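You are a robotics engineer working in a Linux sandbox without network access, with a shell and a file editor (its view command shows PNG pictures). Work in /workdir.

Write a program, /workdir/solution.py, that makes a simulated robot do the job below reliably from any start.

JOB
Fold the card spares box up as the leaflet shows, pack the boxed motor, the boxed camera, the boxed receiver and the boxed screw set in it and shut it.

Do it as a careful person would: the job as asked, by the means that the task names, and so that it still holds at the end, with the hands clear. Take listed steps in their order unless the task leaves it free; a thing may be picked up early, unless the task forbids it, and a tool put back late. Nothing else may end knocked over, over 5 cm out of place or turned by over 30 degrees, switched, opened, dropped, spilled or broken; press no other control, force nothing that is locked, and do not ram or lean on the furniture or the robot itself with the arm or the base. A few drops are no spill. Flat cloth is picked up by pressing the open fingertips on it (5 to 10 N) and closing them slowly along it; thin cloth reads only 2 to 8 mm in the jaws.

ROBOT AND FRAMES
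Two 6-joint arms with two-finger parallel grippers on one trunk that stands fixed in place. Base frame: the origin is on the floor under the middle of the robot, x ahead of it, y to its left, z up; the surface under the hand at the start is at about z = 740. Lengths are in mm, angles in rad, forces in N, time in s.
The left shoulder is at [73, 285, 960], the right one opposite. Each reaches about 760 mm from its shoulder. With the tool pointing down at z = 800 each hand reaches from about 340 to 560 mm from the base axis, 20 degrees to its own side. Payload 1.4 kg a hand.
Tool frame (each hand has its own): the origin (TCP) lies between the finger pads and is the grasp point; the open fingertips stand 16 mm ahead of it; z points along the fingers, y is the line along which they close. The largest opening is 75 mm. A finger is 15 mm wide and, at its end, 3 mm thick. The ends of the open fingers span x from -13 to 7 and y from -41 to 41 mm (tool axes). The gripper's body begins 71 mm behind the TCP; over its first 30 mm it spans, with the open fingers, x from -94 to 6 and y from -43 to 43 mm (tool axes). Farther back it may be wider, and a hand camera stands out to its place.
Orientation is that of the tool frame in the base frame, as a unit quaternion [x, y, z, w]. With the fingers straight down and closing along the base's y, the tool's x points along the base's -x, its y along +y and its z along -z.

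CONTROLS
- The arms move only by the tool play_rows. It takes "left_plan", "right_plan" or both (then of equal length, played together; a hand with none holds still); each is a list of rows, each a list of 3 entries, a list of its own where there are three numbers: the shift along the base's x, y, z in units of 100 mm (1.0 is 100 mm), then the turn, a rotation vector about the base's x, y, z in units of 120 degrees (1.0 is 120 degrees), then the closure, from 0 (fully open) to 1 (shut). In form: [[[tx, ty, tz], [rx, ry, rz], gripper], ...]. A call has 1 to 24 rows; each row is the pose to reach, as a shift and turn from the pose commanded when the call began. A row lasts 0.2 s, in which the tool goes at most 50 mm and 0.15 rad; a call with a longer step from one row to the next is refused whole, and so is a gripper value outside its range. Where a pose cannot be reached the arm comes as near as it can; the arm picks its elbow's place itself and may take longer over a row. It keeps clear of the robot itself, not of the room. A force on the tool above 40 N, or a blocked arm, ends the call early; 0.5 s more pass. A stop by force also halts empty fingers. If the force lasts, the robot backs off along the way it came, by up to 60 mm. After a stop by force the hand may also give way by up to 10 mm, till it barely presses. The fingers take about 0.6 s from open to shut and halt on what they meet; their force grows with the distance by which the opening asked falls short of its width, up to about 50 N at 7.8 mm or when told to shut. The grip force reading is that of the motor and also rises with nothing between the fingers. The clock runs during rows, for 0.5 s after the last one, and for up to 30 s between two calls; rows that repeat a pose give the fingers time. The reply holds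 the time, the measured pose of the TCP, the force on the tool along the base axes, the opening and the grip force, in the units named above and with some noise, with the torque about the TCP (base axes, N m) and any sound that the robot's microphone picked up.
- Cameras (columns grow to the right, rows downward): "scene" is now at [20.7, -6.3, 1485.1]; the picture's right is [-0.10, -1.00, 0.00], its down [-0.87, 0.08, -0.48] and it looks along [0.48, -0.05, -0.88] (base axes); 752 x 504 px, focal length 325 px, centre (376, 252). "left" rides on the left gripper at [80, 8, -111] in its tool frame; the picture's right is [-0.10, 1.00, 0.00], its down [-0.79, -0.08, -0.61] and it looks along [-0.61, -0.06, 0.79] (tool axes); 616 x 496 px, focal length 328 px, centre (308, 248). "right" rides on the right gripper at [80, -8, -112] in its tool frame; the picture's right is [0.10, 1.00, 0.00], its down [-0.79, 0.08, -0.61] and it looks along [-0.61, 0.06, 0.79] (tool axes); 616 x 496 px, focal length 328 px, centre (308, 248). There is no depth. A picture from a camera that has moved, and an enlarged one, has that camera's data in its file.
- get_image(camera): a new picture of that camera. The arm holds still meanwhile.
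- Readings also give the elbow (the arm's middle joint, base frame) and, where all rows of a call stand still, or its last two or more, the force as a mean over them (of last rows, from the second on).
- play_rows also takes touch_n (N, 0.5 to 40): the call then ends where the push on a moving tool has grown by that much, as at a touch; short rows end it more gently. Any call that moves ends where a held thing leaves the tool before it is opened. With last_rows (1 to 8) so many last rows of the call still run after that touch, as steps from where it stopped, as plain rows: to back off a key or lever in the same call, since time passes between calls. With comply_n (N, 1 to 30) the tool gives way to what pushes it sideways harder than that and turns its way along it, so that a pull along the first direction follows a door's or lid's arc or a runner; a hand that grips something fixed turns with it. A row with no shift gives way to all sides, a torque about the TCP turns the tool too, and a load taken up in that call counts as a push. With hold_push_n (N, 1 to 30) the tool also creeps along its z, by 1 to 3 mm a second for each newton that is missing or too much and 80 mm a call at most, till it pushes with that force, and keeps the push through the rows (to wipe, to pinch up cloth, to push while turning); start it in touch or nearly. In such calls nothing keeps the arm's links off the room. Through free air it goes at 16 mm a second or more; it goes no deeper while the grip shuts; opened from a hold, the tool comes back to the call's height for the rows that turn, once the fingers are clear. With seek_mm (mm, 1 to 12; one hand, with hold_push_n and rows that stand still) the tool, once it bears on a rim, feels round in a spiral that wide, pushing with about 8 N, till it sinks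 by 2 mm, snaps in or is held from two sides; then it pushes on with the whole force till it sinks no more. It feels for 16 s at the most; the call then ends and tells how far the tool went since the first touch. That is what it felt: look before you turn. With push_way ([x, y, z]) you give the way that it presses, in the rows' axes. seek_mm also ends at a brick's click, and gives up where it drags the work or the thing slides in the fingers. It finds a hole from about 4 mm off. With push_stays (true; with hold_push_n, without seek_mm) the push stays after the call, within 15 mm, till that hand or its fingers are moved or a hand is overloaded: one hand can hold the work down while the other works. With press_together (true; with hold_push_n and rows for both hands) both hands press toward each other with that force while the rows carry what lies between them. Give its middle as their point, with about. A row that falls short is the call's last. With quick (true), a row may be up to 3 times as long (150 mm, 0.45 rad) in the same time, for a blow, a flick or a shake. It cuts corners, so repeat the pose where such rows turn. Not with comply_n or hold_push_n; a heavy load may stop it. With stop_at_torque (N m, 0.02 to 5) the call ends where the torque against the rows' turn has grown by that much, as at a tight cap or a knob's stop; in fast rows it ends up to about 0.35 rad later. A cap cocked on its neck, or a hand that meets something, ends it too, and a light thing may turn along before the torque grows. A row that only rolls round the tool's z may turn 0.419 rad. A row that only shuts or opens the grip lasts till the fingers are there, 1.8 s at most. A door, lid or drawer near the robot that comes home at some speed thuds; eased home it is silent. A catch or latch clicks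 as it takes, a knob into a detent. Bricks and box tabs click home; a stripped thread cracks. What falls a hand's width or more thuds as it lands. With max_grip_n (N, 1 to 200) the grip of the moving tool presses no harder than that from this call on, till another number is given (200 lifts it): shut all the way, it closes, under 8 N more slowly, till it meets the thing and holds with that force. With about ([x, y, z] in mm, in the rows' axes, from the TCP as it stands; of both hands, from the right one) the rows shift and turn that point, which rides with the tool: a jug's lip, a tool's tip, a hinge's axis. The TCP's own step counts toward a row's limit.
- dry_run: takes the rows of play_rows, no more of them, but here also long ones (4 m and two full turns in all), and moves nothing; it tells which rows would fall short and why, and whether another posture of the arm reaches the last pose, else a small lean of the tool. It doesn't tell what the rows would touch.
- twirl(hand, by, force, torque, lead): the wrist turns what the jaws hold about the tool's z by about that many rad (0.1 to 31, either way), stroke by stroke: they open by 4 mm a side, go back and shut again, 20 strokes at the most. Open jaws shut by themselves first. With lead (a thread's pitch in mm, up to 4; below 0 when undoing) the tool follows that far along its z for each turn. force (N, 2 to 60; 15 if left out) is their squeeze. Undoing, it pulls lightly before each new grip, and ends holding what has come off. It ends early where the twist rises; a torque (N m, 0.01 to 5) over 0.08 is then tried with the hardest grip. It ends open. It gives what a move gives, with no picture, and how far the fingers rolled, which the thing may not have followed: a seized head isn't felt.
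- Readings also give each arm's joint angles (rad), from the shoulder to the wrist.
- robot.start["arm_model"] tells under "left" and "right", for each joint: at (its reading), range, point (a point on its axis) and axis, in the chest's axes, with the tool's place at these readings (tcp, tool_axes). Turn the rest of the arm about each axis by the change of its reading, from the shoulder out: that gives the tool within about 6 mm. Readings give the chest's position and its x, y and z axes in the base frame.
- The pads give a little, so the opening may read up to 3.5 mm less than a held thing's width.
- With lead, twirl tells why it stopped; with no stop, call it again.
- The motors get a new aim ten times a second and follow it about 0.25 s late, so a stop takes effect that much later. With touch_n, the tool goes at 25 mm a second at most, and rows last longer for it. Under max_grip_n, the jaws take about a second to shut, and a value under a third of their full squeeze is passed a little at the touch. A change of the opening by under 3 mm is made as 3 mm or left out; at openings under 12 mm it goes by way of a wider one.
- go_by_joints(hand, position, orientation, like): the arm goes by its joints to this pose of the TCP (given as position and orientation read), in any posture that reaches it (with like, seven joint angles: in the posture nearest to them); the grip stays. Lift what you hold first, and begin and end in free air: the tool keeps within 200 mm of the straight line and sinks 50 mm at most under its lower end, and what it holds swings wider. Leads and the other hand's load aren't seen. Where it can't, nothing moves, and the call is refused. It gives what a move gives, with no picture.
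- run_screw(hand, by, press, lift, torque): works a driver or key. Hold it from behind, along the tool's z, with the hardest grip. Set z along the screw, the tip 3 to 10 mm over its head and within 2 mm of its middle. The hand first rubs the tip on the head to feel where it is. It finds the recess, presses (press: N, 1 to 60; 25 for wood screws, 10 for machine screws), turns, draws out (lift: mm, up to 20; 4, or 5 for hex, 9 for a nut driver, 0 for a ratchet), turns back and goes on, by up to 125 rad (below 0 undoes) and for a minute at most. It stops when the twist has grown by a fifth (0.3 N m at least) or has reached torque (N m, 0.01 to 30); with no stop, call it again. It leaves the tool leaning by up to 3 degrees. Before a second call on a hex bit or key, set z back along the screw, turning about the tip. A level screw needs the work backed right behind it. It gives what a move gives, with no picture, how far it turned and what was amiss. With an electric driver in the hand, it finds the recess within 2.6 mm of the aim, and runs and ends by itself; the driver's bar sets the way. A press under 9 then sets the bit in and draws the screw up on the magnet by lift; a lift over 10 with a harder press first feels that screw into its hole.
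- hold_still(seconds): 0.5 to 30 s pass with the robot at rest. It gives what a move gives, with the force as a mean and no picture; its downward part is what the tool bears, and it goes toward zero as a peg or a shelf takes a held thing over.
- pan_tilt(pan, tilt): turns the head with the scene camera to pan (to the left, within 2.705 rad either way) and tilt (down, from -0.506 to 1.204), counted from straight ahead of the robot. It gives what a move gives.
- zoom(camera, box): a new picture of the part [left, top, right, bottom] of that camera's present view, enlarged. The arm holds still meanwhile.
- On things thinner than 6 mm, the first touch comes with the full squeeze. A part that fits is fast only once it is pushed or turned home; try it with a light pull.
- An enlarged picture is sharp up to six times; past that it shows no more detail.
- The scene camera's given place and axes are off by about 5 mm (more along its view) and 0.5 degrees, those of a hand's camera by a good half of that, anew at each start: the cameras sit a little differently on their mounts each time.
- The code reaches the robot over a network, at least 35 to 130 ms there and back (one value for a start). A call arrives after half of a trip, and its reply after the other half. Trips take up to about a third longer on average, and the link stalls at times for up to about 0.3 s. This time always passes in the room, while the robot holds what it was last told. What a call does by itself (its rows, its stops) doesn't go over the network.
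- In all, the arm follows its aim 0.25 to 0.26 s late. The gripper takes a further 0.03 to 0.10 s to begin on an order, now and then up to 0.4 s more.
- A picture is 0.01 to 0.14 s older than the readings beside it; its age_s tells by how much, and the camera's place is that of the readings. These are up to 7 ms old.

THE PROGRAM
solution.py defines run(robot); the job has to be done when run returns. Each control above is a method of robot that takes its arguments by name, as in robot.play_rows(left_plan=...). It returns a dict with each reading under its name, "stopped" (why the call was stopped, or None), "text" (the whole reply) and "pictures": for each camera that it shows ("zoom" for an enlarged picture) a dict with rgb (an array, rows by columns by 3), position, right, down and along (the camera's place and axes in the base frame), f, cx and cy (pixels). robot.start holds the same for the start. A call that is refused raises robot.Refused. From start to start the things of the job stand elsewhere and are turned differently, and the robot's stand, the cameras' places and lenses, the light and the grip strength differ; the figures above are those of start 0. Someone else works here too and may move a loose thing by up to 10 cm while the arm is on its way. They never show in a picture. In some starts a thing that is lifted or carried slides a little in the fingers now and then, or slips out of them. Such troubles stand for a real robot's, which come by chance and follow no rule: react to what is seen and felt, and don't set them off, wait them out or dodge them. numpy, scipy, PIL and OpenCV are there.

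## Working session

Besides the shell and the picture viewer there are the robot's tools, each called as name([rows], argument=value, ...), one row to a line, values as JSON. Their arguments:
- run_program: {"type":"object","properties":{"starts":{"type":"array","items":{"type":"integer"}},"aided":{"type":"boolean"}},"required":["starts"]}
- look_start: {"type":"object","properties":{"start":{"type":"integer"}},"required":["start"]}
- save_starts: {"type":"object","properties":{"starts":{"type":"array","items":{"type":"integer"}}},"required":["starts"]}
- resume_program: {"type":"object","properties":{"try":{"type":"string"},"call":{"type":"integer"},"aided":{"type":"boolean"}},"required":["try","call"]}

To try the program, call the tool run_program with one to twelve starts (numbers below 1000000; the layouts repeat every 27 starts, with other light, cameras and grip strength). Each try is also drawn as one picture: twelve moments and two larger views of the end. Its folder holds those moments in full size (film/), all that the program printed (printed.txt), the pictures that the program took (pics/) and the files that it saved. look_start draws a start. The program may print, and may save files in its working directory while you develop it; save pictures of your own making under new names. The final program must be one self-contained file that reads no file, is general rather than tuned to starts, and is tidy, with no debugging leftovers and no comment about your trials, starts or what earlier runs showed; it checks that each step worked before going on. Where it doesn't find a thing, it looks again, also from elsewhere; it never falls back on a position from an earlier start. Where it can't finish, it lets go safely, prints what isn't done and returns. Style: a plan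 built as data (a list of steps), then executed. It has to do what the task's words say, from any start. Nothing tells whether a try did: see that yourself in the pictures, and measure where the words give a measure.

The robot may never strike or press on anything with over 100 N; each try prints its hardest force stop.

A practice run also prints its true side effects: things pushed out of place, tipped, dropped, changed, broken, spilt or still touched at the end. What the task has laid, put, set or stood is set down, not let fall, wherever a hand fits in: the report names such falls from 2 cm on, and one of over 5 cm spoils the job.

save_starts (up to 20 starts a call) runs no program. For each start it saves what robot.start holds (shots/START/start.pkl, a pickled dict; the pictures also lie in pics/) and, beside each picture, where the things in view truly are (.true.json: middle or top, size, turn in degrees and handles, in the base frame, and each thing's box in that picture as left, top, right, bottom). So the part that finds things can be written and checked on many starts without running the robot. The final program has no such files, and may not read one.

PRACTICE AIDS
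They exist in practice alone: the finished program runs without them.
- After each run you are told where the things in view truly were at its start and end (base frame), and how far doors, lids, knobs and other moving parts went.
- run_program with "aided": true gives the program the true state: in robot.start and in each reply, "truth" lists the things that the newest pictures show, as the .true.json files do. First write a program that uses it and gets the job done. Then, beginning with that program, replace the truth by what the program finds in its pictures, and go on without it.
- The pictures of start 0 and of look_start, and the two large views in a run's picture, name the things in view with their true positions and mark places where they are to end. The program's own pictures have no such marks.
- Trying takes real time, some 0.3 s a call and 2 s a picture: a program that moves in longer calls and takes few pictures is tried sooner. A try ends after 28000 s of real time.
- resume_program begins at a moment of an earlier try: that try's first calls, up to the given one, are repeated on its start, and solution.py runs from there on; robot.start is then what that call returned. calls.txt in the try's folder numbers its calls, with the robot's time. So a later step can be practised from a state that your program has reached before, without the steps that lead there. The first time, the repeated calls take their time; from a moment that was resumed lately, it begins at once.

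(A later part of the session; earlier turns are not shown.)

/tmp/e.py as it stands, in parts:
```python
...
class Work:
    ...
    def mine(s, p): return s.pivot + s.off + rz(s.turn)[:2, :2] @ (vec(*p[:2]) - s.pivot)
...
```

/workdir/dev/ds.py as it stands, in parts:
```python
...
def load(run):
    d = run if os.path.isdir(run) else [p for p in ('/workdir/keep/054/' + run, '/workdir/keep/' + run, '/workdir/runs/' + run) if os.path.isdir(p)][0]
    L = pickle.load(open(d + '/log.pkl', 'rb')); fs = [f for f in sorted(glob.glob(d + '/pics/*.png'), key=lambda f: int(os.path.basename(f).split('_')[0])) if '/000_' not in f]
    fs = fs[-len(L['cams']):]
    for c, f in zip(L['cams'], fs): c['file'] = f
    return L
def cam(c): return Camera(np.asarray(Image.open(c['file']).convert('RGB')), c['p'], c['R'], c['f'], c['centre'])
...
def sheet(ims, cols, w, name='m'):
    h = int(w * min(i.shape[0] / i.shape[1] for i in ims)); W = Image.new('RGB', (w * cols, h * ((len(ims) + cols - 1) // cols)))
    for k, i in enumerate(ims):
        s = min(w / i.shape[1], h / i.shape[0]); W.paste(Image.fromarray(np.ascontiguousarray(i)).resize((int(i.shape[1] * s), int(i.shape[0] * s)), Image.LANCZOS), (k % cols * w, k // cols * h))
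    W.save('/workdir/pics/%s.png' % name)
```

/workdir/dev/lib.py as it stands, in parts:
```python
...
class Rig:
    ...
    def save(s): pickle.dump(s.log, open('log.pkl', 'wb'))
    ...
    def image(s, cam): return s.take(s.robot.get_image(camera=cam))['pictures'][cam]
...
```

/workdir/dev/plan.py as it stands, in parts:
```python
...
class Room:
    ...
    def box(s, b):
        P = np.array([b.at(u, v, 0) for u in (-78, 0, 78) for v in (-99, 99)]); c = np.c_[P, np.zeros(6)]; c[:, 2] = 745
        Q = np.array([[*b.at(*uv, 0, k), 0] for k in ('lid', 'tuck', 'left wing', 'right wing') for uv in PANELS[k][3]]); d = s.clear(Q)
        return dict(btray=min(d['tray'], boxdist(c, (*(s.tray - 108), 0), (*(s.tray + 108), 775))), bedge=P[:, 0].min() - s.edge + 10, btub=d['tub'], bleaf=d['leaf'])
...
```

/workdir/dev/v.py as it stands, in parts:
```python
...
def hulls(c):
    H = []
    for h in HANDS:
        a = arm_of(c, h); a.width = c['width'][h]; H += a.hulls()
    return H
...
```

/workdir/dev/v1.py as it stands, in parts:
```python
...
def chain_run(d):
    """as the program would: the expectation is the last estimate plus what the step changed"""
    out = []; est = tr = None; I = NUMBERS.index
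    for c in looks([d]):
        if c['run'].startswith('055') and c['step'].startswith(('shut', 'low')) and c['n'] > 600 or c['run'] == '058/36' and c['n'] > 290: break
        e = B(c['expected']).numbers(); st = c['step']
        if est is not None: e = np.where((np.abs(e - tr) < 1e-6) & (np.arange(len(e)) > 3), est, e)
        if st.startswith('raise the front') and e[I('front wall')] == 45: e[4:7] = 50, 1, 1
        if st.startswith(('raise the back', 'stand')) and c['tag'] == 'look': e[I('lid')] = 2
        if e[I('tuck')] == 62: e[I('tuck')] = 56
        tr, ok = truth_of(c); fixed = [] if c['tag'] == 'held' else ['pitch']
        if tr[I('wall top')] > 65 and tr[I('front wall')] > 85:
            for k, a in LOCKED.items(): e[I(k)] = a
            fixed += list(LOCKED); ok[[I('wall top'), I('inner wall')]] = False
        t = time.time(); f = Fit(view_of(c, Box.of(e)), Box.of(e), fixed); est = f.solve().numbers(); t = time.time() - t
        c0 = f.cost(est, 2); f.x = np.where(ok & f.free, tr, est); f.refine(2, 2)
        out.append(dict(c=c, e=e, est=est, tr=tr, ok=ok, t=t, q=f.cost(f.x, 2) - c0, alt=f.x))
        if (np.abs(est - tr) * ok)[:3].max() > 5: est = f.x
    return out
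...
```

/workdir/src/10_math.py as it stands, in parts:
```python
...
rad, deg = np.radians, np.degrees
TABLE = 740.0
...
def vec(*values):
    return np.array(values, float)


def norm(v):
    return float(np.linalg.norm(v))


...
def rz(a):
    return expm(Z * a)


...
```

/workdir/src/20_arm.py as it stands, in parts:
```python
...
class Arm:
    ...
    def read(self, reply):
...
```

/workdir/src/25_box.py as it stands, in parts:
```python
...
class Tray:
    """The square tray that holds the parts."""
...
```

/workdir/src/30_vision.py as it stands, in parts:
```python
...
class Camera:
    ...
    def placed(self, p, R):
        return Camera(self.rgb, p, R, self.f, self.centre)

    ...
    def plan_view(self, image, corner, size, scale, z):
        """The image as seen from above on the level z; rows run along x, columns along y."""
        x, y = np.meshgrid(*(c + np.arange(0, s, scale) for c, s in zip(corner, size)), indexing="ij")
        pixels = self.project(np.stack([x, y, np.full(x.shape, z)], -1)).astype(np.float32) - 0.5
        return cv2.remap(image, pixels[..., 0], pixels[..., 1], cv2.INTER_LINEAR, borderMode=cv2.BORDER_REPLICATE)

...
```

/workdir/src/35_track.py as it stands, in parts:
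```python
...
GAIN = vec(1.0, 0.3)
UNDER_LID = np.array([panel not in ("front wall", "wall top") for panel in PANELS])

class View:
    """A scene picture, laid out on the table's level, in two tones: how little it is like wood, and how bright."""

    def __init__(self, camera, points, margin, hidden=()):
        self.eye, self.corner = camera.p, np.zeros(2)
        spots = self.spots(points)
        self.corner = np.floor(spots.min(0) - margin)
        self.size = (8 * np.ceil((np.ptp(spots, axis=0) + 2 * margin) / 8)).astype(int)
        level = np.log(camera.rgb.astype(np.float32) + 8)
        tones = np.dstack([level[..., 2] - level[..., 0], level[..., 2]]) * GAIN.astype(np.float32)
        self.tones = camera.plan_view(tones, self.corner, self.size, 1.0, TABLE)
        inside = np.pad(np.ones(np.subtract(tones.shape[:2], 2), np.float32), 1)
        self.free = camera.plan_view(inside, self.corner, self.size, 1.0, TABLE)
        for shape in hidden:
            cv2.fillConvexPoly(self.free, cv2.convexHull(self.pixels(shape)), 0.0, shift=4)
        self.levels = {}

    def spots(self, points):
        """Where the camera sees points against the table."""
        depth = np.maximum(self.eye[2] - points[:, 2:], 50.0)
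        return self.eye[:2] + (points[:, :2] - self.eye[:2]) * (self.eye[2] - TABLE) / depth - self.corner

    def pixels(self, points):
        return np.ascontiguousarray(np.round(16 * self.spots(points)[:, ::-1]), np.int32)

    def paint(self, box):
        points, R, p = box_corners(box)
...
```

```bash
cd /workdir; dev/oo 061 . 170
```

```text
M roll the inner wall over 0
281 113 | 382,56,741 -102 0 F=90 in=58 lbe=86 lfe=93 L=85 rbe=86 rfe=91 R=87 top=53 | L [-57 25 45] l-2,33 o44.2 F[ 1 1 -1] R [ 41 -46 0] l-2,-30 o74.2 F[ 0 0 22]
283 237 | 382,56,741 -102 0 in=88 lfe=89 top=69 | L [-69 23 17] l-3,32 o28.8 F[1 1 4] R [ 41 -45 0] l-2,-30 o74.2 F[ 1 0 22]
286 shut | 382,56,741 -102 0 in=110 L=88 | L [-73 24 16] l-0,33 o8.4 F[-1 -1 -3] R [ 42 -46 0] l-2,-30 o74.2 F[ 1 0 23]
288 back | 380,57,741 -102 0 top=62 | L [-75 24 17] l-13,34 o14.3 F[ 6 0 -1] R [ 40 -44 0] l-2,-30 o74.2 F[ 1 2 20]
290 again | 380,58,741 -101 0 top=71 | L [-76 24 16] l-2,33 o8.7 F[-1 -1 -1] R [ 40 -44 0] l-2,-30 o74.2 F[ 1 0 21]
 # 293 heard: click, click
294 leant | 378,58,741 -102 0 B=1 in=97 top=84 | L [-82 23 13] l15,33 o15.4 F[-1 0 16]
304 LOOK | 385,55,741 -102 0 top=80 |
LEFT []
M end
```

```bash
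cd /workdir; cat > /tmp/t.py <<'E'
exec(open('/workdir/dev/v.py').read())
ims=[]
for d in sorted(glob.glob('/workdir/keep/05[578]/*')):
    L=load(d); T=[c for c in L['cams'] if c['tag']=='tray']; I=[c for c in L['cams'] if c['tag']=='inside']
    if T: print(d,len(T),len(I)); ims+=[cam(T[0]).rgb, cam(I[-1]).rgb]
sheet(ims[:12],4,480)
E
python3 /tmp/t.py
```

```text
/workdir/keep/055/055_start10 4 4
/workdir/keep/055/055_start23 4 4
/workdir/keep/057/057_start50 4 4
/workdir/keep/058/058_start14 4 4
/workdir/keep/058/058_start29 4 4
/workdir/keep/058/058_start35 5 5
/workdir/keep/058/058_start7 5 5
```

View /workdir/pics/m.png

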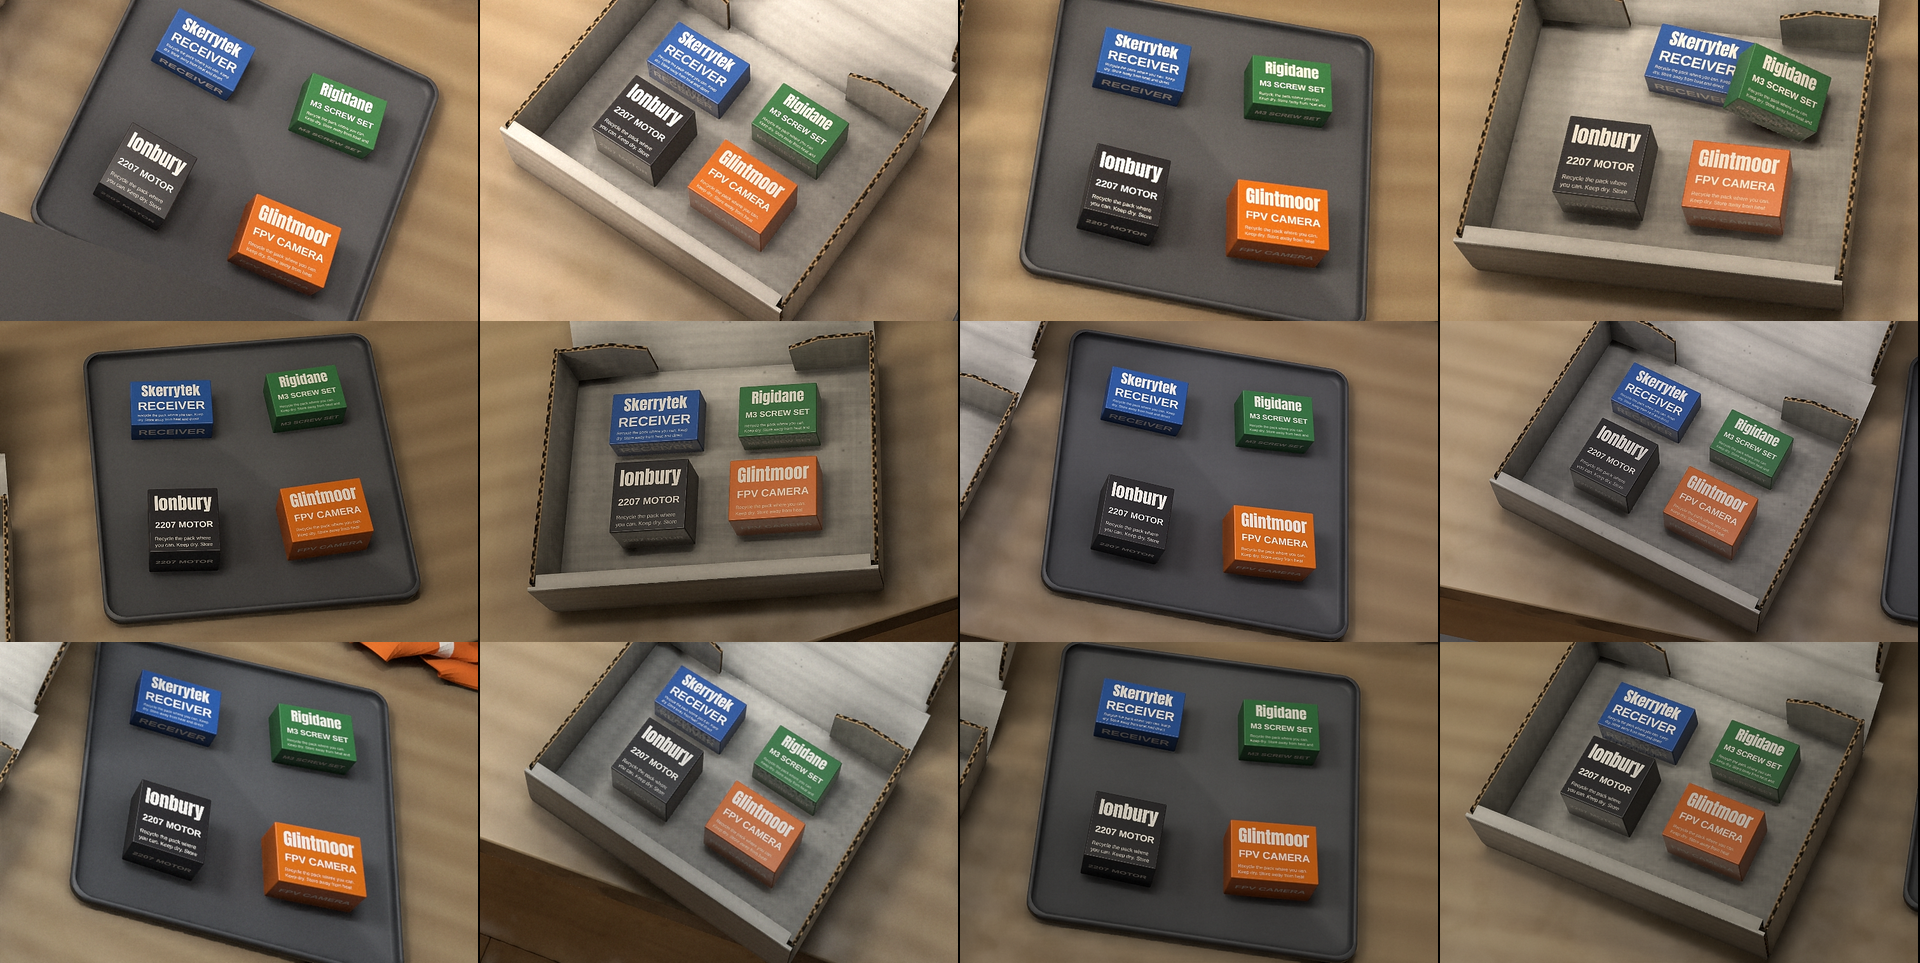

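```bash
cd /workdir && cat > /tmp/t.py <<'E'
exec(open('/workdir/dev/v.py').read())
np.set_printoptions(suppress=True, precision=0, linewidth=200)
for d in sorted(glob.glob('/workdir/runs/05[4578]*')):
    L=pickle.load(open(d+'/log.pkl','rb')); last={}
    for c in L['cams']:
        for k,t in c['T'].items():
            if k in ('order tray','landing pad','shirt tub') or k.startswith('boxed') :
                if 'centre' not in t: continue
                p=vec(*t['centre'],t.get('yaw',0))
                if k in last and norm((p-last[k][0])[:3])>4 and not (k.startswith('boxed') and c['step'].startswith('pack the '+k) and c['tag']!='tray' and norm(p-last[k][0])>200): print(d[-11:],k,last[k][1],t['n'],c['step'][:22],p-last[k][0],t.get('tilt'))
                last[k]=(p,t['n'])
E
python3 /tmp/t.py | head -50
```

```text
055_start10 boxed motor 586 593 shut the lid 0 [18. -3.  0. 21.] 0
055_start10 boxed camera 586 593 shut the lid 0 [45. -4.  0. 22.] 0
055_start10 boxed receiver 586 593 shut the lid 0 [19. 19.  0. 22.] 0
055_start10 boxed screw set 586 593 shut the lid 0 [47. 16.  0. 22.] 0
055_start10 boxed motor 606 608 shut the lid 0 [-65. -33.   0.  19.] 0
055_start10 boxed camera 606 608 shut the lid 0 [-42. -25.   0.  19.] 0
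055_start10 boxed receiver 606 608 shut the lid 0 [-68. -14.   0.  18.] 0
055_start10 boxed screw set 606 608 shut the lid 0 [-45.  -7.   0.  18.] 0
055_start10 boxed motor 621 623 low [-15.  -6.   0.   0.] 0
055_start10 boxed camera 621 623 low [-15.  -6.   0.  -1.] 0
055_start10 boxed receiver 621 623 low [-15.  -6.   0.   0.] 0
055_start10 boxed screw set 621 623 low [-15.  -6.   0.   0.] 0
055_start10 boxed motor 646 653 shut the lid 1 [ 66.  45.   0. -19.] 0
055_start10 boxed camera 646 653 shut the lid 1 [ 44.  37.   0. -19.] 0
055_start10 boxed receiver 646 653 shut the lid 1 [ 72.  27.   0. -19.] 0
055_start10 boxed screw set 646 653 shut the lid 1 [ 49.  19.   0. -19.] 0
055_start10 boxed motor 664 666 shut the lid 1 [-55. -21.   0.  15.] 0
055_start10 boxed camera 664 666 shut the lid 1 [-36. -16.   0.  16.] 0
055_start10 boxed receiver 664 666 shut the lid 1 [-58.  -6.   0.  15.] 0
055_start10 boxed screw set 664 666 shut the lid 1 [-40.  -1.   0.  15.] 0
055_start10 boxed motor 675 677 low [-21.  -9.   0.   0.] 0
055_start10 boxed camera 675 677 low [-22.  -9.   0.   0.] 0
055_start10 boxed receiver 675 677 low [-21.  -9.   0.   0.] 0
055_start10 boxed screw set 675 677 low [-22.  -9.   0.   0.] 0
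055_start10 boxed motor 677 679 low [-53. -18.   0.   3.] 0
055_start10 boxed camera 677 679 low [-49. -16.   0.   3.] 0
055_start10 boxed receiver 677 679 low [-55. -15.   0.   3.] 0
055_start10 boxed screw set 677 679 low [-51. -14.   0.   3.] 0
055_start10 boxed motor 693 696 low [ 14. -15.   0.  21.] 0
055_start10 boxed camera 693 696 low [34.  4.  0. 22.] 0
055_start10 boxed screw set 693 696 low [20. 19.  0. 21.] 0
055_start10 boxed motor 703 711 shut the lid 2 [116.  60.   0. -41.] 0
055_start10 boxed camera 703 711 shut the lid 2 [ 72.  32.   0. -42.] 0
055_start10 boxed receiver 703 711 shut the lid 2 [139.  24.   0. -41.] 0
055_start10 boxed screw set 703 711 shut the lid 2 [ 91.  -2.   0. -41.] 0
055_start10 boxed motor 722 724 shut the lid 2 [-62. -28.   0.  19.] 0
055_start10 boxed camera 722 724 shut the lid 2 [-40. -20.   0.  18.] 0
055_start10 boxed receiver 722 724 shut the lid 2 [-67.  -9.   0.  18.] 0
055_start10 boxed screw set 722 724 shut the lid 2 [-45.  -2.   0.  18.] 0
055_start10 boxed motor 733 735 low [-20.  -9.   0.  -1.] 0
055_start10 boxed camera 733 735 low [-20. -10.   0.  -1.] 0
055_start10 boxed receiver 733 735 low [-20. -10.   0.  -1.] 0
055_start10 boxed screw set 733 735 low [-20. -10.   0.  -1.] 0
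055_start10 boxed motor 735 737 low [-41. -12.   0.   0.] 0
055_start10 boxed camera 735 737 low [-41. -12.   0.  -1.] 0
055_start10 boxed receiver 735 737 low [-40. -12.   0.  -1.] 0
055_start10 boxed screw set 735 737 low [-42. -13.   0.  -1.] 0
055_start10 boxed motor 751 754 low [ 9. -4.  0.  5.] 0
055_start10 boxed camera 751 754 low [15. -1.  0.  6.] 0
055_start10 boxed receiver 751 754 low [6. 1. 0. 6.] 0Exception ignored on flushing sys.stdout:
BrokenPipeError: [Errno 32] Broken pipe
```

```bash
cd /workdir && python3 /tmp/t.py | grep -v -E "shut the|low |leant|press the|end " | head -30; python3 - <<'E'
exec(open('/workdir/dev/v.py').read())
np.set_printoptions(suppress=True, precision=0, linewidth=200)
for run in ('058_start7','058_start35'):
    L=pickle.load(open('/workdir/runs/'+run+'/log.pkl','rb')); last=None
    for r in L['log']:
        t=r.get('truth') or []; t=t['things'] if isinstance(t,dict) else t
        for a in t:
            if a['name']=='order tray':
                p=vec(*a['centre'],a['yaw'])
                if last is not None and norm(p-last[0])>2: print(run,last[1],r['n'],p-last[0])
                last=(p,r['n'])
E
```

```text
055_start23 boxed receiver 507 518 pack the boxed screw s [6. 6. 0. 0.] 0
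058_start35 boxed screw set 516 524 pack the boxed screw s [-9. 77.  0.  1.] 0
058_start35 boxed screw set 530 541 pack the boxed screw s [-47. 177.  -1. -19.] 0
/058_start7 boxed motor 48 50 lay the blank straight [-1. -9.  0. -4.] 0
/058_start7 boxed camera 48 50 lay the blank straight [-7. -9.  0. -3.] 0
/058_start7 boxed receiver 48 50 lay the blank straight [ -1. -15.   0.  -4.] 0
/058_start7 boxed screw set 48 50 lay the blank straight [ -6. -15.   0.  -3.] 0
/058_start7 order tray 48 50 lay the blank straight [ -4. -13.   0.  -3.] 0
/058_start7 boxed motor 552 563 pack the boxed motor 0 [-60.  99.  -4. -19.] 0
/058_start7 boxed motor 570 581 pack the boxed motor 1 [ 40. 162.   3.  12.] 0
058_start7 48 49 [ -4. -13.   0.  -3.]
058_start35 700 748 [ -9. -22.   0.  -7.]
```

```bash
cd /workdir && dev/oo 058_start7 . 150 | sed -n '1,9p'; dev/oo 058_start35 'pack the boxed screw set 0' 170 | head -12; python3 - <<'E'
exec(open('/workdir/dev/v.py').read())
np.set_printoptions(suppress=True, precision=0, linewidth=200)
for run,a,b,nm in (('058_start7',43,51,'order tray'),('058_start35',514,526,'boxed screw set'),('058_start7',552,560,'boxed motor')):
    L=pickle.load(open('/workdir/runs/'+run+'/log.pkl','rb'))
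    for r in L['log']:
        if a<=r['n']<=b:
            t=r.get('truth') or []; t=t['things'] if isinstance(t,dict) else t
            print(run,r['n'],r['name'],np.array(r.get('right_position',[])),r.get('right_width'),np.array(r.get('right_force',[])),[(x['centre'],x['yaw']) for x in t if x['name']==nm])
E
```

```text
blank [456. 166.] -32.50 off [0. 7.] -1.20 tray [ 393.1 -115.7]
left misfit [0.8 0.5 1. 1.2 0.5 1.1 0.4 0.8]
right misfit [5.8 1.5 1. 1.1 0.7 0.9 2.2 1.2]
43 LOOK | 456,159,741 -121 0 |
M lay the blank straight 0
48 edges | 462,167,742 -122 0 | L [ 36 153 3] l-16,-5 o0.0 F[-1 7 8] R [ 38 -108 7] l-8,-4 o0.0 F[-1 -2 -1]
50 there | 407,123,742 -105 0 | L [-60 86 4] l-15,-7 o0.0 F[ 4 2 -1] R [ 37 -124 8] l-7,-7 o0.0 F[1 5 0]
59 LOOK | 406,121,742 -104 0 |
M lay the blank straight 1
M pack the boxed screw set 0
FAILED pack the boxed screw set the right hand did not get hold of the boxed screw set
528 LOOK | 357,160,741 -106 0 B=43 F=90 in=100 lbe=86 lfe=90 llw=89 L=90 rfe=90 top=79 |
 boxed screw set [ 129.1 -195.2 15. ] 0
M pack the boxed screw set 1
545 LOOK | 357,160,741 -106 0 |
 boxed screw set [ 35.6 -37.7 14. ] 0
M pack the boxed motor 0
562 LOOK | 357,160,741 -106 0 |
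 boxed motor [-16.7 36.9 18. ] 0
M pack the boxed camera 0
579 LOOK | 357,160,741 -106 0 |
058_start7 43 zoom [] None [] [([399.0, -124.0, 745.0], -88.0)]
058_start7 44 play_rows [ 308. -349.  999.] 0.0 [ 1.  1. -1.] [([399.0, -124.0, 745.0], -88.0)]
058_start7 45 play_rows [427.  10. 881.] 0.0 [-0. -2.  1.] [([399.0, -124.0, 745.0], -88.0)]
058_start7 46 play_rows [415.   2. 773.] 0.0 [1. 0. 1.] [([399.0, -124.0, 745.0], -88.0)]
058_start7 47 play_rows [436.  37. 761.] 0.0 [-2. -2. -1.] [([399.0, -124.0, 745.0], -88.0)]
058_start7 48 zoom [] None [] [([399.0, -124.0, 745.0], -88.0)]
058_start7 49 play_rows [426.  24. 763.] 0.0 [ 4.  4. -0.] [([395.0, -137.0, 745.0], -91.0)]
058_start7 50 zoom [] None [] [([395.0, -137.0, 745.0], -91.0)]
058_start7 51 play_rows [413. -22. 795.] 0.0 [ 0.  0. -1.] [([395.0, -138.0, 745.0], -92.0)]
058_start35 514 zoom [] None [] [([437.0, -140.0, 755.0], -88.0)]
058_start35 515 zoom [] None [] [([437.0, -140.0, 755.0], -88.0)]
058_start35 516 zoom [] None [] [([437.0, -140.0, 755.0], -88.0)]
058_start35 517 play_rows [ 302. -345.  998.] 0.0 [-2.  1. -2.] [([437.0, -140.0, 755.0], -88.0)]
058_start35 518 play_rows [ 443. -143.  845.] 57.6 [-4. -1. -0.] [([437.0, -140.0, 755.0], -88.0)]
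058_start35 519 play_rows [ 437. -142.  808.] 57.6 [ 1. -0.  2.] [([428.0, -63.0, 755.0], -87.0)]
058_start35 520 play_rows [ 435. -142.  764.] 57.6 [ 0. -0.  2.] [([428.0, -63.0, 755.0], -87.0)]
058_start35 521 play_rows [ 436. -142.  763.] 0.0 [-1.  0.  0.] [([428.0, -63.0, 755.0], -87.0)]
058_start35 522 play_rows [ 441. -158.  851.] 0.0 [-0.  0. -2.] [([428.0, -63.0, 755.0], -87.0)]
058_start35 523 play_rows [ 300. -347. 1002.] 0.0 [-0. -1. -2.] [([428.0, -63.0, 755.0], -87.0)]
058_start35 524 zoom [] None [] [([428.0, -63.0, 755.0], -87.0)]
058_start35 525 zoom [] None [] [([428.0, -63.0, 755.0], -87.0)]
058_start35 526 zoom [] None [] [([428.0, -63.0, 755.0], -87.0)]
058_start7 552 zoom [] None [] [([350.0, -91.0, 759.0], -96.0)]
058_start7 553 play_rows [ 311. -349.  994.] 0.0 [-1.  1. -2.] [([350.0, -91.0, 759.0], -96.0)]
058_start7 554 play_rows [ 351. -108.  837.] 68.2 [-2. -2.  0.] [([350.0, -91.0, 759.0], -96.0)]
058_start7 555 play_rows [ 352. -108.  800.] 68.2 [ 1. -0.  1.] [([350.0, -91.0, 759.0], -96.0)]
058_start7 556 play_rows [ 348. -108.  759.] 68.2 [ 0. -0.  2.] [([350.0, -91.0, 759.0], -96.0)]
058_start7 557 play_rows [ 349. -107.  758.] 43.1 [-0. -1.  3.] [([350.0, -91.0, 759.0], -96.0)]
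058_start7 558 play_rows [307.  36. 816.] 25.5 [0. 1. 0.] [([290.0, 8.0, 755.0], -115.0)]
058_start7 559 play_rows [306.  25. 902.] 0.0 [-0.  1. -1.] [([290.0, 8.0, 755.0], -115.0)]
058_start7 560 play_rows [ 312. -347.  995.] 0.0 [-2.  1. -3.] [([290.0, 8.0, 755.0], -115.0)]
```

```bash
cd /workdir
cat > src/37_parts.py <<'E'


# ---------------------------------------------------------------- seeing the tray and the parts

# Part: its length, width and height, its colour, and where it goes in the box.
Kind = namedtuple("Kind", "size colour place")
PARTS = {
    "boxed receiver": Kind((54, 34, 20), "blue", (33, 38)),
    "boxed screw set": Kind((48, 34, 22), "green", (33, -36)),
    "boxed motor": Kind((44, 44, 30), "black", (-22, 38)),
    "boxed camera": Kind((52, 38, 28), "orange", (-22, -36)),
}
# The robot's plate, which hides the table next to it.
PLATE = np.array([(x, y, 893.0) for x in (60, 153) for y in (-420, 420)])


def ramp(values, low, high):
    return np.clip((values - low) / (high - low), 0, 1)


class Colours:
    """A scene picture on the table's level, sorted into white print and the colours under it."""

    def __init__(self, view, camera):
        self.view = view
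        smooth = cv2.GaussianBlur(camera.rgb.astype(np.float32), (0, 0), max(0.3, 0.3 * camera.f / 800))
        level = np.log(camera.plan_view(smooth, view.corner, view.size, 1.0, TABLE) + 8)
        self.bare = cv2.morphologyEx(level, cv2.MORPH_OPEN, np.ones((5, 5)))
        red, green, blue = np.moveaxis(self.bare, 2, 0)
        bright = np.percentile(red[view.free > 0.5], 90)
        self.print = ramp((level - self.bare).min(2), 0.2, 0.5)
        self.grey = ramp(bright - self.bare.max(2), 0.45, 0.7) * ramp(-np.ptp(self.bare, axis=2), -0.42, -0.27)
        around = cv2.medianBlur(np.clip(green * 40, 0, 255).astype(np.uint8), 91) / 40
        lettered = ramp(cv2.blur(self.print * self.grey, (9, 9)), 0.03, 0.15)
        self.share = {"blue": ramp(blue - red, 0.25, 0.55), "green": ramp(green - np.maximum(red, blue), 0.08, 0.25),
                      "orange": ramp(red - green, 0.33, 0.5) * ramp(red - blue, 0.5, 0.8),
                      "black": self.grey * np.maximum(lettered, ramp(around - green, 0.15, 0.5))}
E
cat > /tmp/t.py <<'E'
exec(open('/workdir/dev/v.py').read())
ims=[]
for d,i in (('055/055_start10',0),('055/055_start23',0),('057/057_start50',0),('058/058_start7',-2)):
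    L=load('/workdir/keep/'+d)
    for c in ([c for c in L['cams'] if c['tag']=='tray'][i],[c for c in L['cams'] if c['tag']=='look' and c['step'].startswith('pack')][i]):
        k=cam(c); t=c['T']['order tray']['centre']; pts=np.array([[t[0]+a,t[1]+b,740] for a in (-130,130) for b in (-130,130 if c['tag']=='tray' else 400)])
        v=View(k,pts,0,hulls(c)+[PLATE]); C=Colours(v,k); S=C.share
        a=np.clip(np.exp(C.bare)-8,0,255).astype(np.uint8)[::-1,::-1]
        m=(np.dstack([S['orange']+S['black'],S['green']+S['black']+.5*S['orange'],S['blue']+S['black']+.25*C.grey]).clip(0,1)*255*(.3+.7*v.free[...,None])).astype(np.uint8)[::-1,::-1]
        ims.append(np.r_[a,m])
rows=[np.concatenate([np.pad(i,((0,528-i.shape[0]),(0,0),(0,0))) for i in ims[j:j+4]],1) for j in (0,4)]
Image.fromarray(np.concatenate(rows,0)).save('/workdir/pics/m.png')
E
sed -i '/^# Part: (length, width, height), and its place/,/^}/d' src/55_lid.py; cat dev/off.py | head -12; python3 /tmp/t.py
```

```text
"""offline helpers"""
import glob, numpy as np
np.set_printoptions(suppress=True, precision=1, linewidth=200)
src=''.join(open(f).read() for f in sorted(glob.glob('/workdir/src/*.py')))
def dbg(*a): pass
exec(src)
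def sl(h,tip,R):
    q=inverse(h,tip-R@TCP_TO_TIP,R); m=np.minimum(q-JOINT_LOW,JOINT_HIGH-q); return deg(m.min()), int(m.argmin())
import sys as _s, types as _t
_m=_t.ModuleType('solution'); _m.__dict__.update(globals()); _s.modules['solution']=_m; S=_m
_src=open('/workdir/dev/smoke.py').read(); exec(_src[_src.index('def spheres'):_src.index('def real')])
def ik(h,pose):
```

View /workdir/pics/m.png

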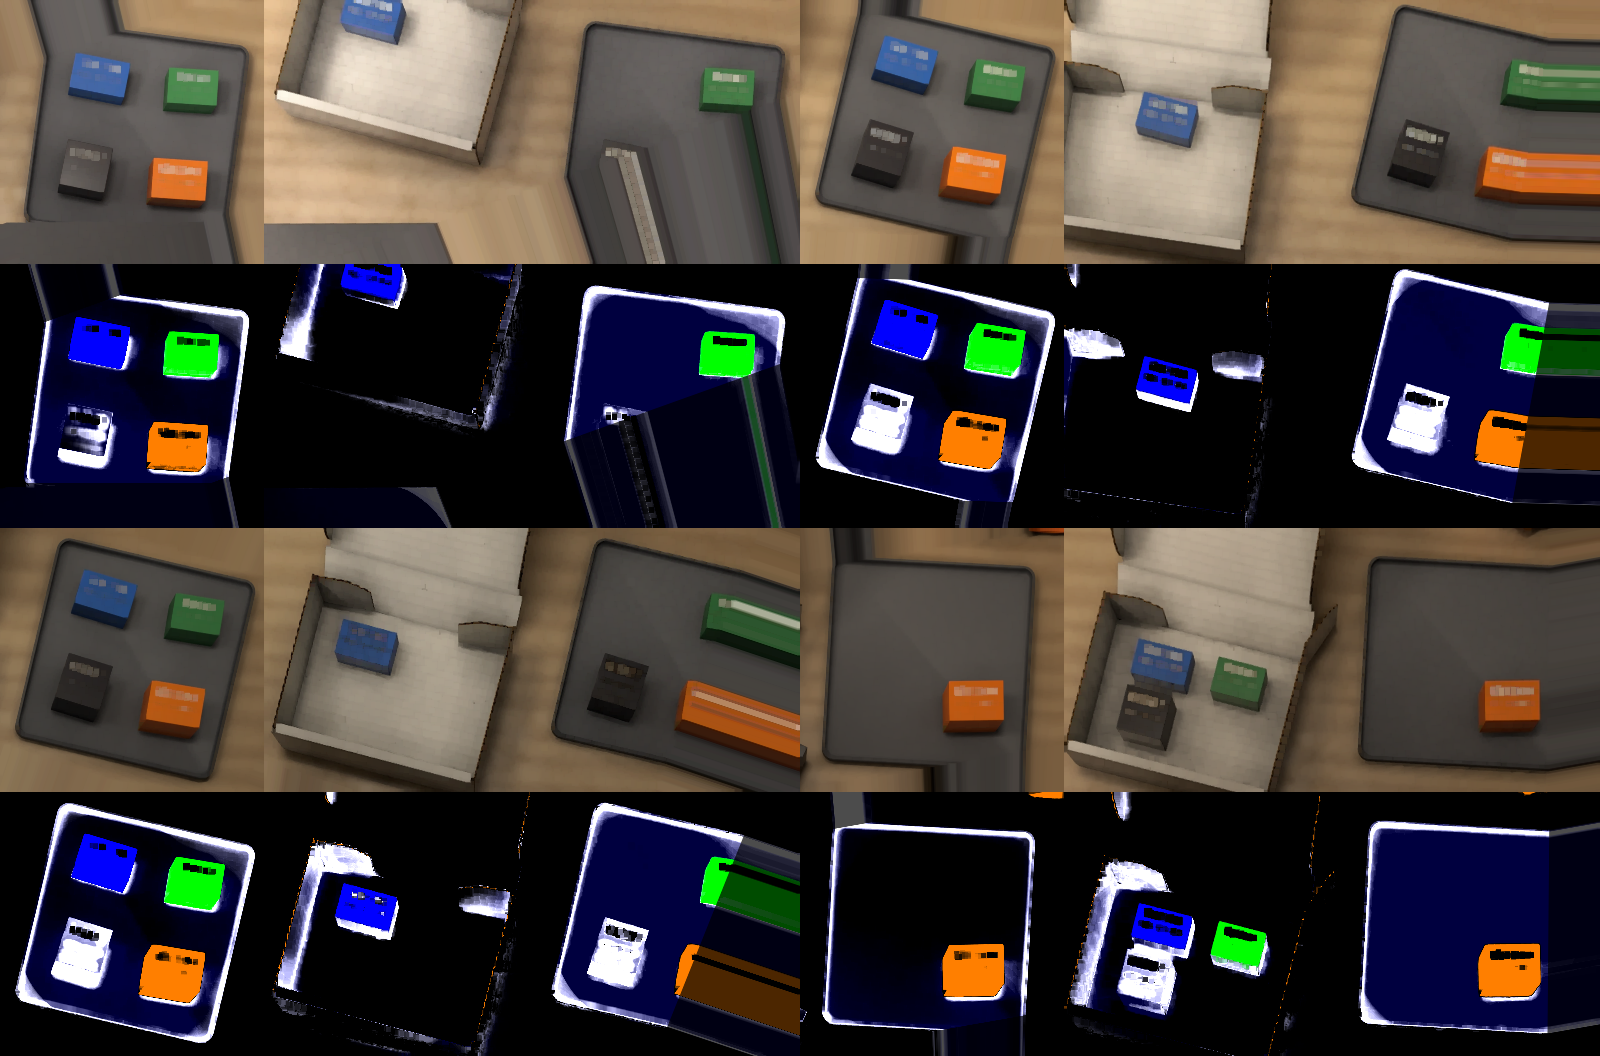

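```bash
cd /workdir && cat > src/37_parts.py <<'E'


# ---------------------------------------------------------------- seeing the tray and the parts

# Part: its length, width and height, its colour, and where it goes in the box.
Kind = namedtuple("Kind", "size colour place")
PARTS = {
    "boxed receiver": Kind((54, 34, 20), "blue", (33, 38)),
    "boxed screw set": Kind((48, 34, 22), "green", (33, -36)),
    "boxed motor": Kind((44, 44, 30), "black", (-22, 38)),
    "boxed camera": Kind((52, 38, 28), "orange", (-22, -36)),
}
PART_LEVEL = TABLE + 3
BLOCK = np.array(list(np.ndindex(2, 2, 2))) - (0.5, 0.5, 0)
BLOCK_EDGES = np.array([(a, b) for a in range(8) for b in range(a) if np.abs(BLOCK[a] - BLOCK[b]).sum() == 1])


class Part(namedtuple("Part", "middle heading size")):
    """A boxed part as it lies: size is its extent along its heading, across that, and upward."""

    def corners(self):
        return vec(*self.middle, PART_LEVEL) + (BLOCK * self.size) @ rz(self.heading).T


def ramp(values, low, high):
    return np.clip((values - low) / (high - low), 0, 1)


class Colours:
    """A view, sorted into white print and the colours under it."""

    def __init__(self, view):
        self.view = view
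        level = view.flatten(np.log(cv2.GaussianBlur(view.camera.rgb.astype(np.float32), (0, 0), 0.6) + 8))
        bare = cv2.morphologyEx(level, cv2.MORPH_OPEN, cv2.getStructuringElement(cv2.MORPH_ELLIPSE, (11, 11)))
        red, green, blue = np.moveaxis(bare, 2, 0)
        bright = np.percentile(red[view.free > 0.5], 90)
        self.dark = ramp(bright - bare.max(2), 0.3, 0.55) * ramp(-np.ptp(bare, axis=2), -0.42, -0.27)
        self.print = ramp((level - bare)[..., :2].min(2) + (level - bare)[..., 2], 0.5, 1.1) * view.free
        self.share = {"blue": ramp(blue - red, 0.25, 0.55), "green": ramp(green - np.maximum(red, blue), 0.08, 0.25),
                      "orange": ramp(red - green, 0.33, 0.5) * ramp(red - blue, 0.5, 0.8), "black": self.dark}
        self.slopes = np.stack(np.gradient(cv2.GaussianBlur(bare, (0, 0), 0.9), axis=(0, 1)), 2) * view.free[..., None, None]

    def pick(self, image, spots):
        rows, cols = np.moveaxis(np.clip(np.round(spots).astype(int), 0, self.view.size - 1), -1, 0)
        return image[rows, cols]

    def tray(self):
        """The dark square, or None."""
        scale, half, best = 2, 80, (0.0, None)
        dark = np.maximum.reduce(list(self.share.values()))
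        seen = np.pad(cv2.resize((dark - 0.5) * self.view.free, None, fx=1 / scale, fy=1 / scale, interpolation=cv2.INTER_AREA), half)
        offsets = scale * (np.stack(np.mgrid[:2 * half + 1, :2 * half + 1], -1) - half)
        for heading in rad(np.arange(-44, 45, 1.5)):
            out = np.abs(offsets @ rz(heading)[:2, :2]).max(2) - 1.01 * Tray.HALF
            template = -np.sign(out) * (np.abs(out) < 14) / np.sum(np.abs(out) < 14)
            _, score, _, (col, row) = cv2.minMaxLoc(cv2.matchTemplate(seen, template.astype(np.float32), cv2.TM_CCORR))
            if 2 * score > best[0]:
                best = 2 * score, Tray(self.view.point(scale * (vec(row, col) + 0.25), TABLE + 6), heading)
        return best[1] if best[0] > 0.45 else None

    def likeness(self, colour, part, shifts):
        """How well a part, shifted so, lies on edges and covers print on its colour."""
        corners = part.corners()
        spots = self.view.spots(corners)
        facing = ((self.view.eye - corners) @ rz(part.heading) * np.sign(BLOCK - (0, 0, 0.5))) > 0
        shown = BLOCK_EDGES[(facing[BLOCK_EDGES[:, 0]] & facing[BLOCK_EDGES[:, 1]]).any(1)]
        ways = spots[shown[:, 1]] - spots[shown[:, 0]]
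        lengths = np.linalg.norm(ways, axis=1) + 1e-6
        along = spots[shown[:, 0], None] + np.linspace(0.1, 0.9, 9)[:, None] * ways[:, None]
        slopes = self.pick(self.slopes, along + shifts[:, None, None])
        across = np.linalg.norm(np.einsum("senic,ei->senc", slopes, ways[:, ::-1] * (1, -1) / lengths[:, None]), axis=3)
        edges = np.mean(across / (across + 0.06), 2) @ lengths / lengths.sum()
        grid = (np.array(list(np.ndindex(7, 7))) + 0.5) / 7
        top = spots[1] + grid @ (spots[[5, 3]] - spots[1]) + shifts[:, None]
        share = self.pick(self.share[colour], top)
        lettered = np.mean(share * self.pick(cv2.blur(self.print, (7, 7)), top), 1)
        return edges + 0.4 * share.mean(1) + np.minimum(lettered, 0.3)

    def settle(self, colour, part, turns, reach, step):
        shifts = step * (np.array(list(np.ndindex(2 * reach + 1, 2 * reach + 1))) - reach)
        tried = [part._replace(heading=part.heading + rad(turn)) for turn in turns]
        scores = np.array([self.likeness(colour, turned, shifts) for turned in tried])
        turn, shift = np.unravel_index(scores.argmax(), scores.shape)
        return scores.max(), tried[turn]._replace(middle=part.middle + 0.97 * shifts[shift])

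    def part(self, kind):
        """The best match for a part, lying on any of its faces, and its score."""
        share, (length, width, height), found = self.share[kind.colour] * self.view.free, kind.size, []
        hint = cv2.GaussianBlur(share * (0.15 + self.print), (0, 0), 11) - cv2.GaussianBlur(share * (0.15 + self.print), (0, 0), 35)
        for _ in range(3):
            _, peak, _, (col, row) = cv2.minMaxLoc(hint)
            cv2.circle(hint, (col, row), 30, 0, -1)
            middle = self.view.point(vec(row, col), PART_LEVEL + height)
            for size, doubt in (((width, length, height), 0), ((height, length, width), 0.05), ((height, width, length), 0.08)):
                if peak > 0.02 or not found:
                    _, part = self.settle(kind.colour, Part(middle, 0.0, size), range(-90, 90, 6), 7, 2.0)
                    score, part = self.settle(kind.colour, part, range(-4, 5), 3, 0.7)
                    found.append((score - doubt, part))
        return max(found, key=lambda match: match[0])
E
python3 - <<'E'
p='/workdir/src/35_track.py'; s=open(p).read()
a=s.index('    def __init__(self, camera, points, margin, hidden=()):'); b=s.index('    def pixels(self, points):')
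s=s[:a]+'''    def __init__(self, camera, points, margin, hidden=()):
        self.camera, self.eye, self.corner, self.levels = camera, camera.p, np.zeros(2), {}
        spots = self.spots(points)
        self.corner = np.floor(spots.min(0) - margin)
        self.size = (8 * np.ceil((np.ptp(spots, axis=0) + 2 * margin) / 8)).astype(int)
        level = np.log(camera.rgb.astype(np.float32) + 8)
        self.tones = self.flatten(np.dstack([level[..., 2] - level[..., 0], level[..., 2]]) * GAIN.astype(np.float32))
        self.free = self.flatten(np.pad(np.ones(np.subtract(level.shape[:2], 2), np.float32), 1))
        for shape in (PLATE, *hidden):
            cv2.fillConvexPoly(self.free, cv2.convexHull(self.pixels(shape)), 0.0, shift=4)

    def flatten(self, image):
        return self.camera.plan_view(image, self.corner, self.size, 1.0, TABLE)

    def spots(self, points):
        """Where the camera sees points against the table."""
        depth = np.maximum(self.eye[2] - points[:, 2:], 50.0)
        return self.eye[:2] + (points[:, :2] - self.eye[:2]) * (self.eye[2] - TABLE) / depth - self.corner

    def point(self, spot, level):
        return self.eye[:2] + (spot + self.corner - self.eye[:2]) * (self.eye[2] - level) / (self.eye[2] - TABLE)

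'''+s[b:]
s=s.replace('''UNDER_LID =''','''PLATE = np.array([(x, y, 893.0) for x in (0, 153) for y in (-420, 420)])
UNDER_LID =''')
open(p,'w').write(s)
E
cat > dev/w1.py <<'E'
"""evaluate tray and part finding"""
exec(open('/workdir/dev/v.py').read())
import multiprocessing, sys
cv2.setNumThreads(1)
def one(d):
    L=load(d); out=[]; st=[v['extra'] for v in L['states'].values()]
    if not st or 'turn' not in st[0]: return out
    st=st[0]; mine=lambda p: st['pivot']+st['off']+rz(st['turn'])[:2,:2]@(vec(*p[:2])-st['pivot'])
    lev=[c for c in L['cams'] if c['kind']=='scene'][2]
    for i,c in enumerate(L['cams']):
        if c['kind']!='scene' or not (i==0 or c['tag'] in ('tray','inside') or c['tag']=='look' and c['step'].startswith('pack')): continue
        k=cam(c).placed(lev['p'],lev['R']); h,w=k.rgb.shape[:2]
        rays=np.array([[(u-k.centre[0])/k.f,(v-k.centre[1])/k.f,1] for u in (0,w) for v in (0,h)])@k.R.T
        pts=(k.p+rays*((740-k.p[2])/rays[:,2:])).clip((150,-450,740),(620,330,740))
        t=time.time(); v=View(k,pts,0,hulls(c)); C=Colours(v); tag='%s %d %s'%(d[-11:],c['n'],c['tag'] or 'wide')
        if c['tag'] in ('','tray'):
            tr=C.tray(); T=c['T']['order tray']
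            out.append((tag,'tray',1,*(vec(99,99,99) if tr is None else np.r_[tr.middle-mine(T['centre']),deg(tr.heading-st['turn'])-T['yaw']-90]),True,None))
        for name,kind in PARTS.items():
            T=c['T'][name]; sp=v.spots(vec(*mine(T['centre']),760)[None])[0]
            vis=T['n']==c['n'] and all(C.pick(v.free,sp+np.array(o))>.5 and (0<sp+o).all() and (sp+o<v.size).all() for o in ((30,30),(-30,30),(30,-30),(-30,-30)))
            gone=not any(C.pick(v.free,sp+np.array(o))>.5 and (0<sp+o).all() and (sp+o<v.size).all() for o in ((40,40),(-40,40),(40,-40),(-40,-40),(0,0)))
            if not vis and not gone: continue
            s,p=C.part(kind); per=90 if 'motor' in name else 180
            out.append((tag,name,s,*(p.middle-mine(T['centre'])),(deg(p.heading-st['turn'])-T['yaw']-90+per/2)%per-per/2,vis,p.size[2]==kind.size[2]))
    return out
if __name__=='__main__':
    runs=[r for r in sorted(glob.glob('/workdir/keep/0[56][0-9]/*')) if len(sys.argv)<2 or any(a in r for a in sys.argv[1:])]
    t=time.time(); R=sum(multiprocessing.Pool(2).map(one,runs,1),[]); print(time.time()-t)
    for name in ['tray',*PARTS]:
        A=np.array([r[2:6] for r in R if r[1]==name and r[6]]); G=[r[2] for r in R if r[1]==name and not r[6]]
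        print(name,len(A),'score',np.round(np.percentile(A[:,0],(0,5,50)),2).tolist(),'med',np.median(A[:,1:],0),'95%',np.percentile(np.abs(A[:,1:]),95,axis=0),'absent',np.round(sorted(G)[-3:],2).tolist())
    n=0
    for r in R:
        if r[6] and (max(abs(r[3]),abs(r[4]))>4.5 or abs(r[5])>6 or r[7] is False) and n<30: n+=1; print(r[0],r[1],'%.2f'%r[2],vec(*r[3:6]),r[7])
E
export OMP_NUM_THREADS=1 OPENBLAS_NUM_THREADS=1; python3 dev/w1.py 055 057 058
```

```text
265.11714696884155
tray 45 score [1.0, 1.0, 1.0] med [ 0.4 -1.9 -0.1] 95% [2.6 2.7 1.4] absent []
boxed receiver 81 score [1.14, 1.16, 1.33] med [-0.6 -0.1 -0.1] 95% [1.3 1.6 1.6] absent [0.01, 0.02, 0.02]
boxed screw set 79 score [1.18, 1.23, 1.37] med [-0.7 -0.7 -0.1] 95% [1.9 2.2 8.6] absent [0.15, 0.41, 0.53]
boxed motor 78 score [1.25, 1.31, 1.42] med [-0.5 -0.3 -0.4] 95% [2.7 1.8 2.3] absent [0.9, 0.9, 0.91]
boxed camera 71 score [0.95, 1.16, 1.44] med [-0.9 -1.3 -0.1] 95% [2.1 2.  1.7] absent [0.9, 0.93, 0.93]
055_start23 518 look boxed screw set 1.19 [  3.6  -0.2 -11.4] True
055_start23 524 inside boxed screw set 1.22 [ 1.9 -3.4 -8.4] True
055_start23 536 look boxed screw set 1.18 [  2.3  -2.7 -11.4] True
055_start23 542 inside boxed screw set 1.23 [ 1.9 -3.4 -8.4] True
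055_start23 554 look boxed screw set 1.20 [  2.9  -0.5 -12.4] True
055_start23 560 inside boxed screw set 1.23 [  1.2  -4.1 -10.4] True
057_start50 521 look boxed motor 1.33 [-5.6  1.4 -1.4] True
057_start50 539 look boxed motor 1.35 [-6.7  1.4  1.6] True
058_start29 537 look boxed motor 1.25 [-6.5  2.  -1.1] True
058_start29 555 look boxed motor 1.27 [-6.9  2.   1.9] True
```

```bash
cd /workdir; export OMP_NUM_THREADS=1 OPENBLAS_NUM_THREADS=1; mkdir -p keep/060 && mv keep/060_start36 keep/060/ && cp -r runs/061_start27 keep/060/ && mv keep/059_start27 keep/x059_start27; sed -i "s/e\[4:7\] = 50, 1, 1/e[4:7] = 50, 1, 1/" dev/v1.py; time N=70 python3 dev/v1.py
```

```text
317 looks 0.9 s
x -1.0/1.3/2.7 y -0.1/0.7/1.5 hd -0.0/0.3/0.6 pitch 0.0/0.0/0.8 F 0.5/0.7/2.6 top 0.1/1.3/4.2 in 0.3/1.5/4.8 B -0.5/1.7/4.2 lid -0.4/3.9/53.9 tk 9.6/22.1/57.8 L 0.1/0.4/1.8 lfe 0.4/0.4/1.6 lbe -0.0/0.7/2.4 lw -0.3/1.5/12.9 R 0.2/0.9/2.0 rfe 0.4/0.5/2.5 rbe 0.0/0.8/4.2 rw -2.6/3.9/12.1
33 055/10 448 fold the left wing i h -107 x 350>343(347)
51 055/2 232 raise the front wall l +550 y 106>101(98) F 50>68(0) top 1>20(1)
62 055/2 445 fold the right wing  l -1951 y 225>252(262) hd -10>-11(-13) rbe 92>-15(90)
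65 055/20 52 lay the blank straig l -1204 x 360>360(319) y 82>106(69) hd -8>-8(11) B 0>52(-0) lfe -3>123(0) lbe 1>21(0) rfe -3>33(0)
66 055/20 66 lay the blank straig l -723 x 360>360(321) y 82>85(62) hd -8>-4(12) B 0>44(-0) L 1>56(0) lw -5>-8(0)
67 055/20 80 lay the blank straig l -694 x 360>336(321) y 82>85(67) hd -8>-8(10) lfe -2>123(0) lbe 0>-14(0) lw -2>35(0)
100 055/23 500 pack the boxed recei l -356 y 61>76(99) lid 0>100(-0) lw 89>98(88)
105 055/23 583 shut the lid 0 h -922 x 359>363(314) hd -5>-12(11) lid 58>61(32) rw 88>78(90)
153 057/50 599 low l +84 lid 90>88(53) tk 90>90(27) lw 89>61(89)
154 057/50 610 shut the lid 1 h +570 B 6>7(50) rbe 17>17(89)
155 057/50 622 shut the lid 1 h +705 pitch 0>4(0) lid 28>25(62) tk 86>72(27)
156 057/50 656 low l -315 x 368>350(432) y 68>36(16) hd -1>-9(-20)
157 057/50 669 press the front wall l -32 x 432>451(432) y 16>5(16) hd -20>-18(-20)
187 058/14 628 press the front wall l -10 tk 89>94(83)
198 058/27 267 roll the inner wall  l +20 top 90>90(54) in 90>90(58) lfe 84>16(84) rfe 85>9(85)
199 058/27 299 roll the inner wall  l -160 F 90>4(14) top 90>87(42) in 90>93(58)
200 058/27 331 roll the inner wall  l -86 F 90>28(14) top 90>90(43) in 90>90(48)
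204 058/29 109 fold the right side  l +389 x 388>389(393)
207 058/29 167 fold the left back e l +57 x 393>390(393)
208 058/29 186 fold the right back  l +44 x 393>390(393)
230 058/29 615 low l -17 tk 90>95(86)
231 058/29 628 press the front wall l -65 tk 95>98(84)
262 058/35 601 shut the lid 0 h +50 lbe 87>99(90)
263 058/35 635 low l -10 B 90>4(52) lid 90>91(52) tk 90>90(32) lw 88>66(89)
264 058/35 646 shut the lid 1 h +720 B 4>8(51) rbe 9>7(88)
265 058/35 658 shut the lid 1 h +682 pitch 0>4(0) lid 28>21(61) tk 85>74(33) rw 89>74(86)
266 058/35 692 low l +214 x 375>348(432) hd 12>3(-3) lid 90>86(51) tk 90>31(47) lbe 106>106(86) lw 96>64(89)
267 058/35 702 shut the lid 2 h -354 x 365>345(377) y 171>146(166) hd 12>14(10) B 91>97(45) rw 77>76(86)
268 058/35 715 shut the lid 2 h -36 x 377>392(373) hd 10>3(12) pitch 0>12(0) lid 28>-2(61) lw 62>64(89) rw 85>64(85)
269 058/35 749 low l -244 x 373>406(378) y 166>166(131) hd 12>20(-9) tk 90>89(57)
270 058/35 762 press the front wall l +61 tk 90>90(57)
313 058/7 659 low l +46 tk 90>105(86) lbe 107>106(89)
314 058/7 672 press the front wall l +343 tk 105>106(84) lbe 106>107(89)
bad 33
real	2m55.597s
user	5m12.648s
sys	0m2.422s
```

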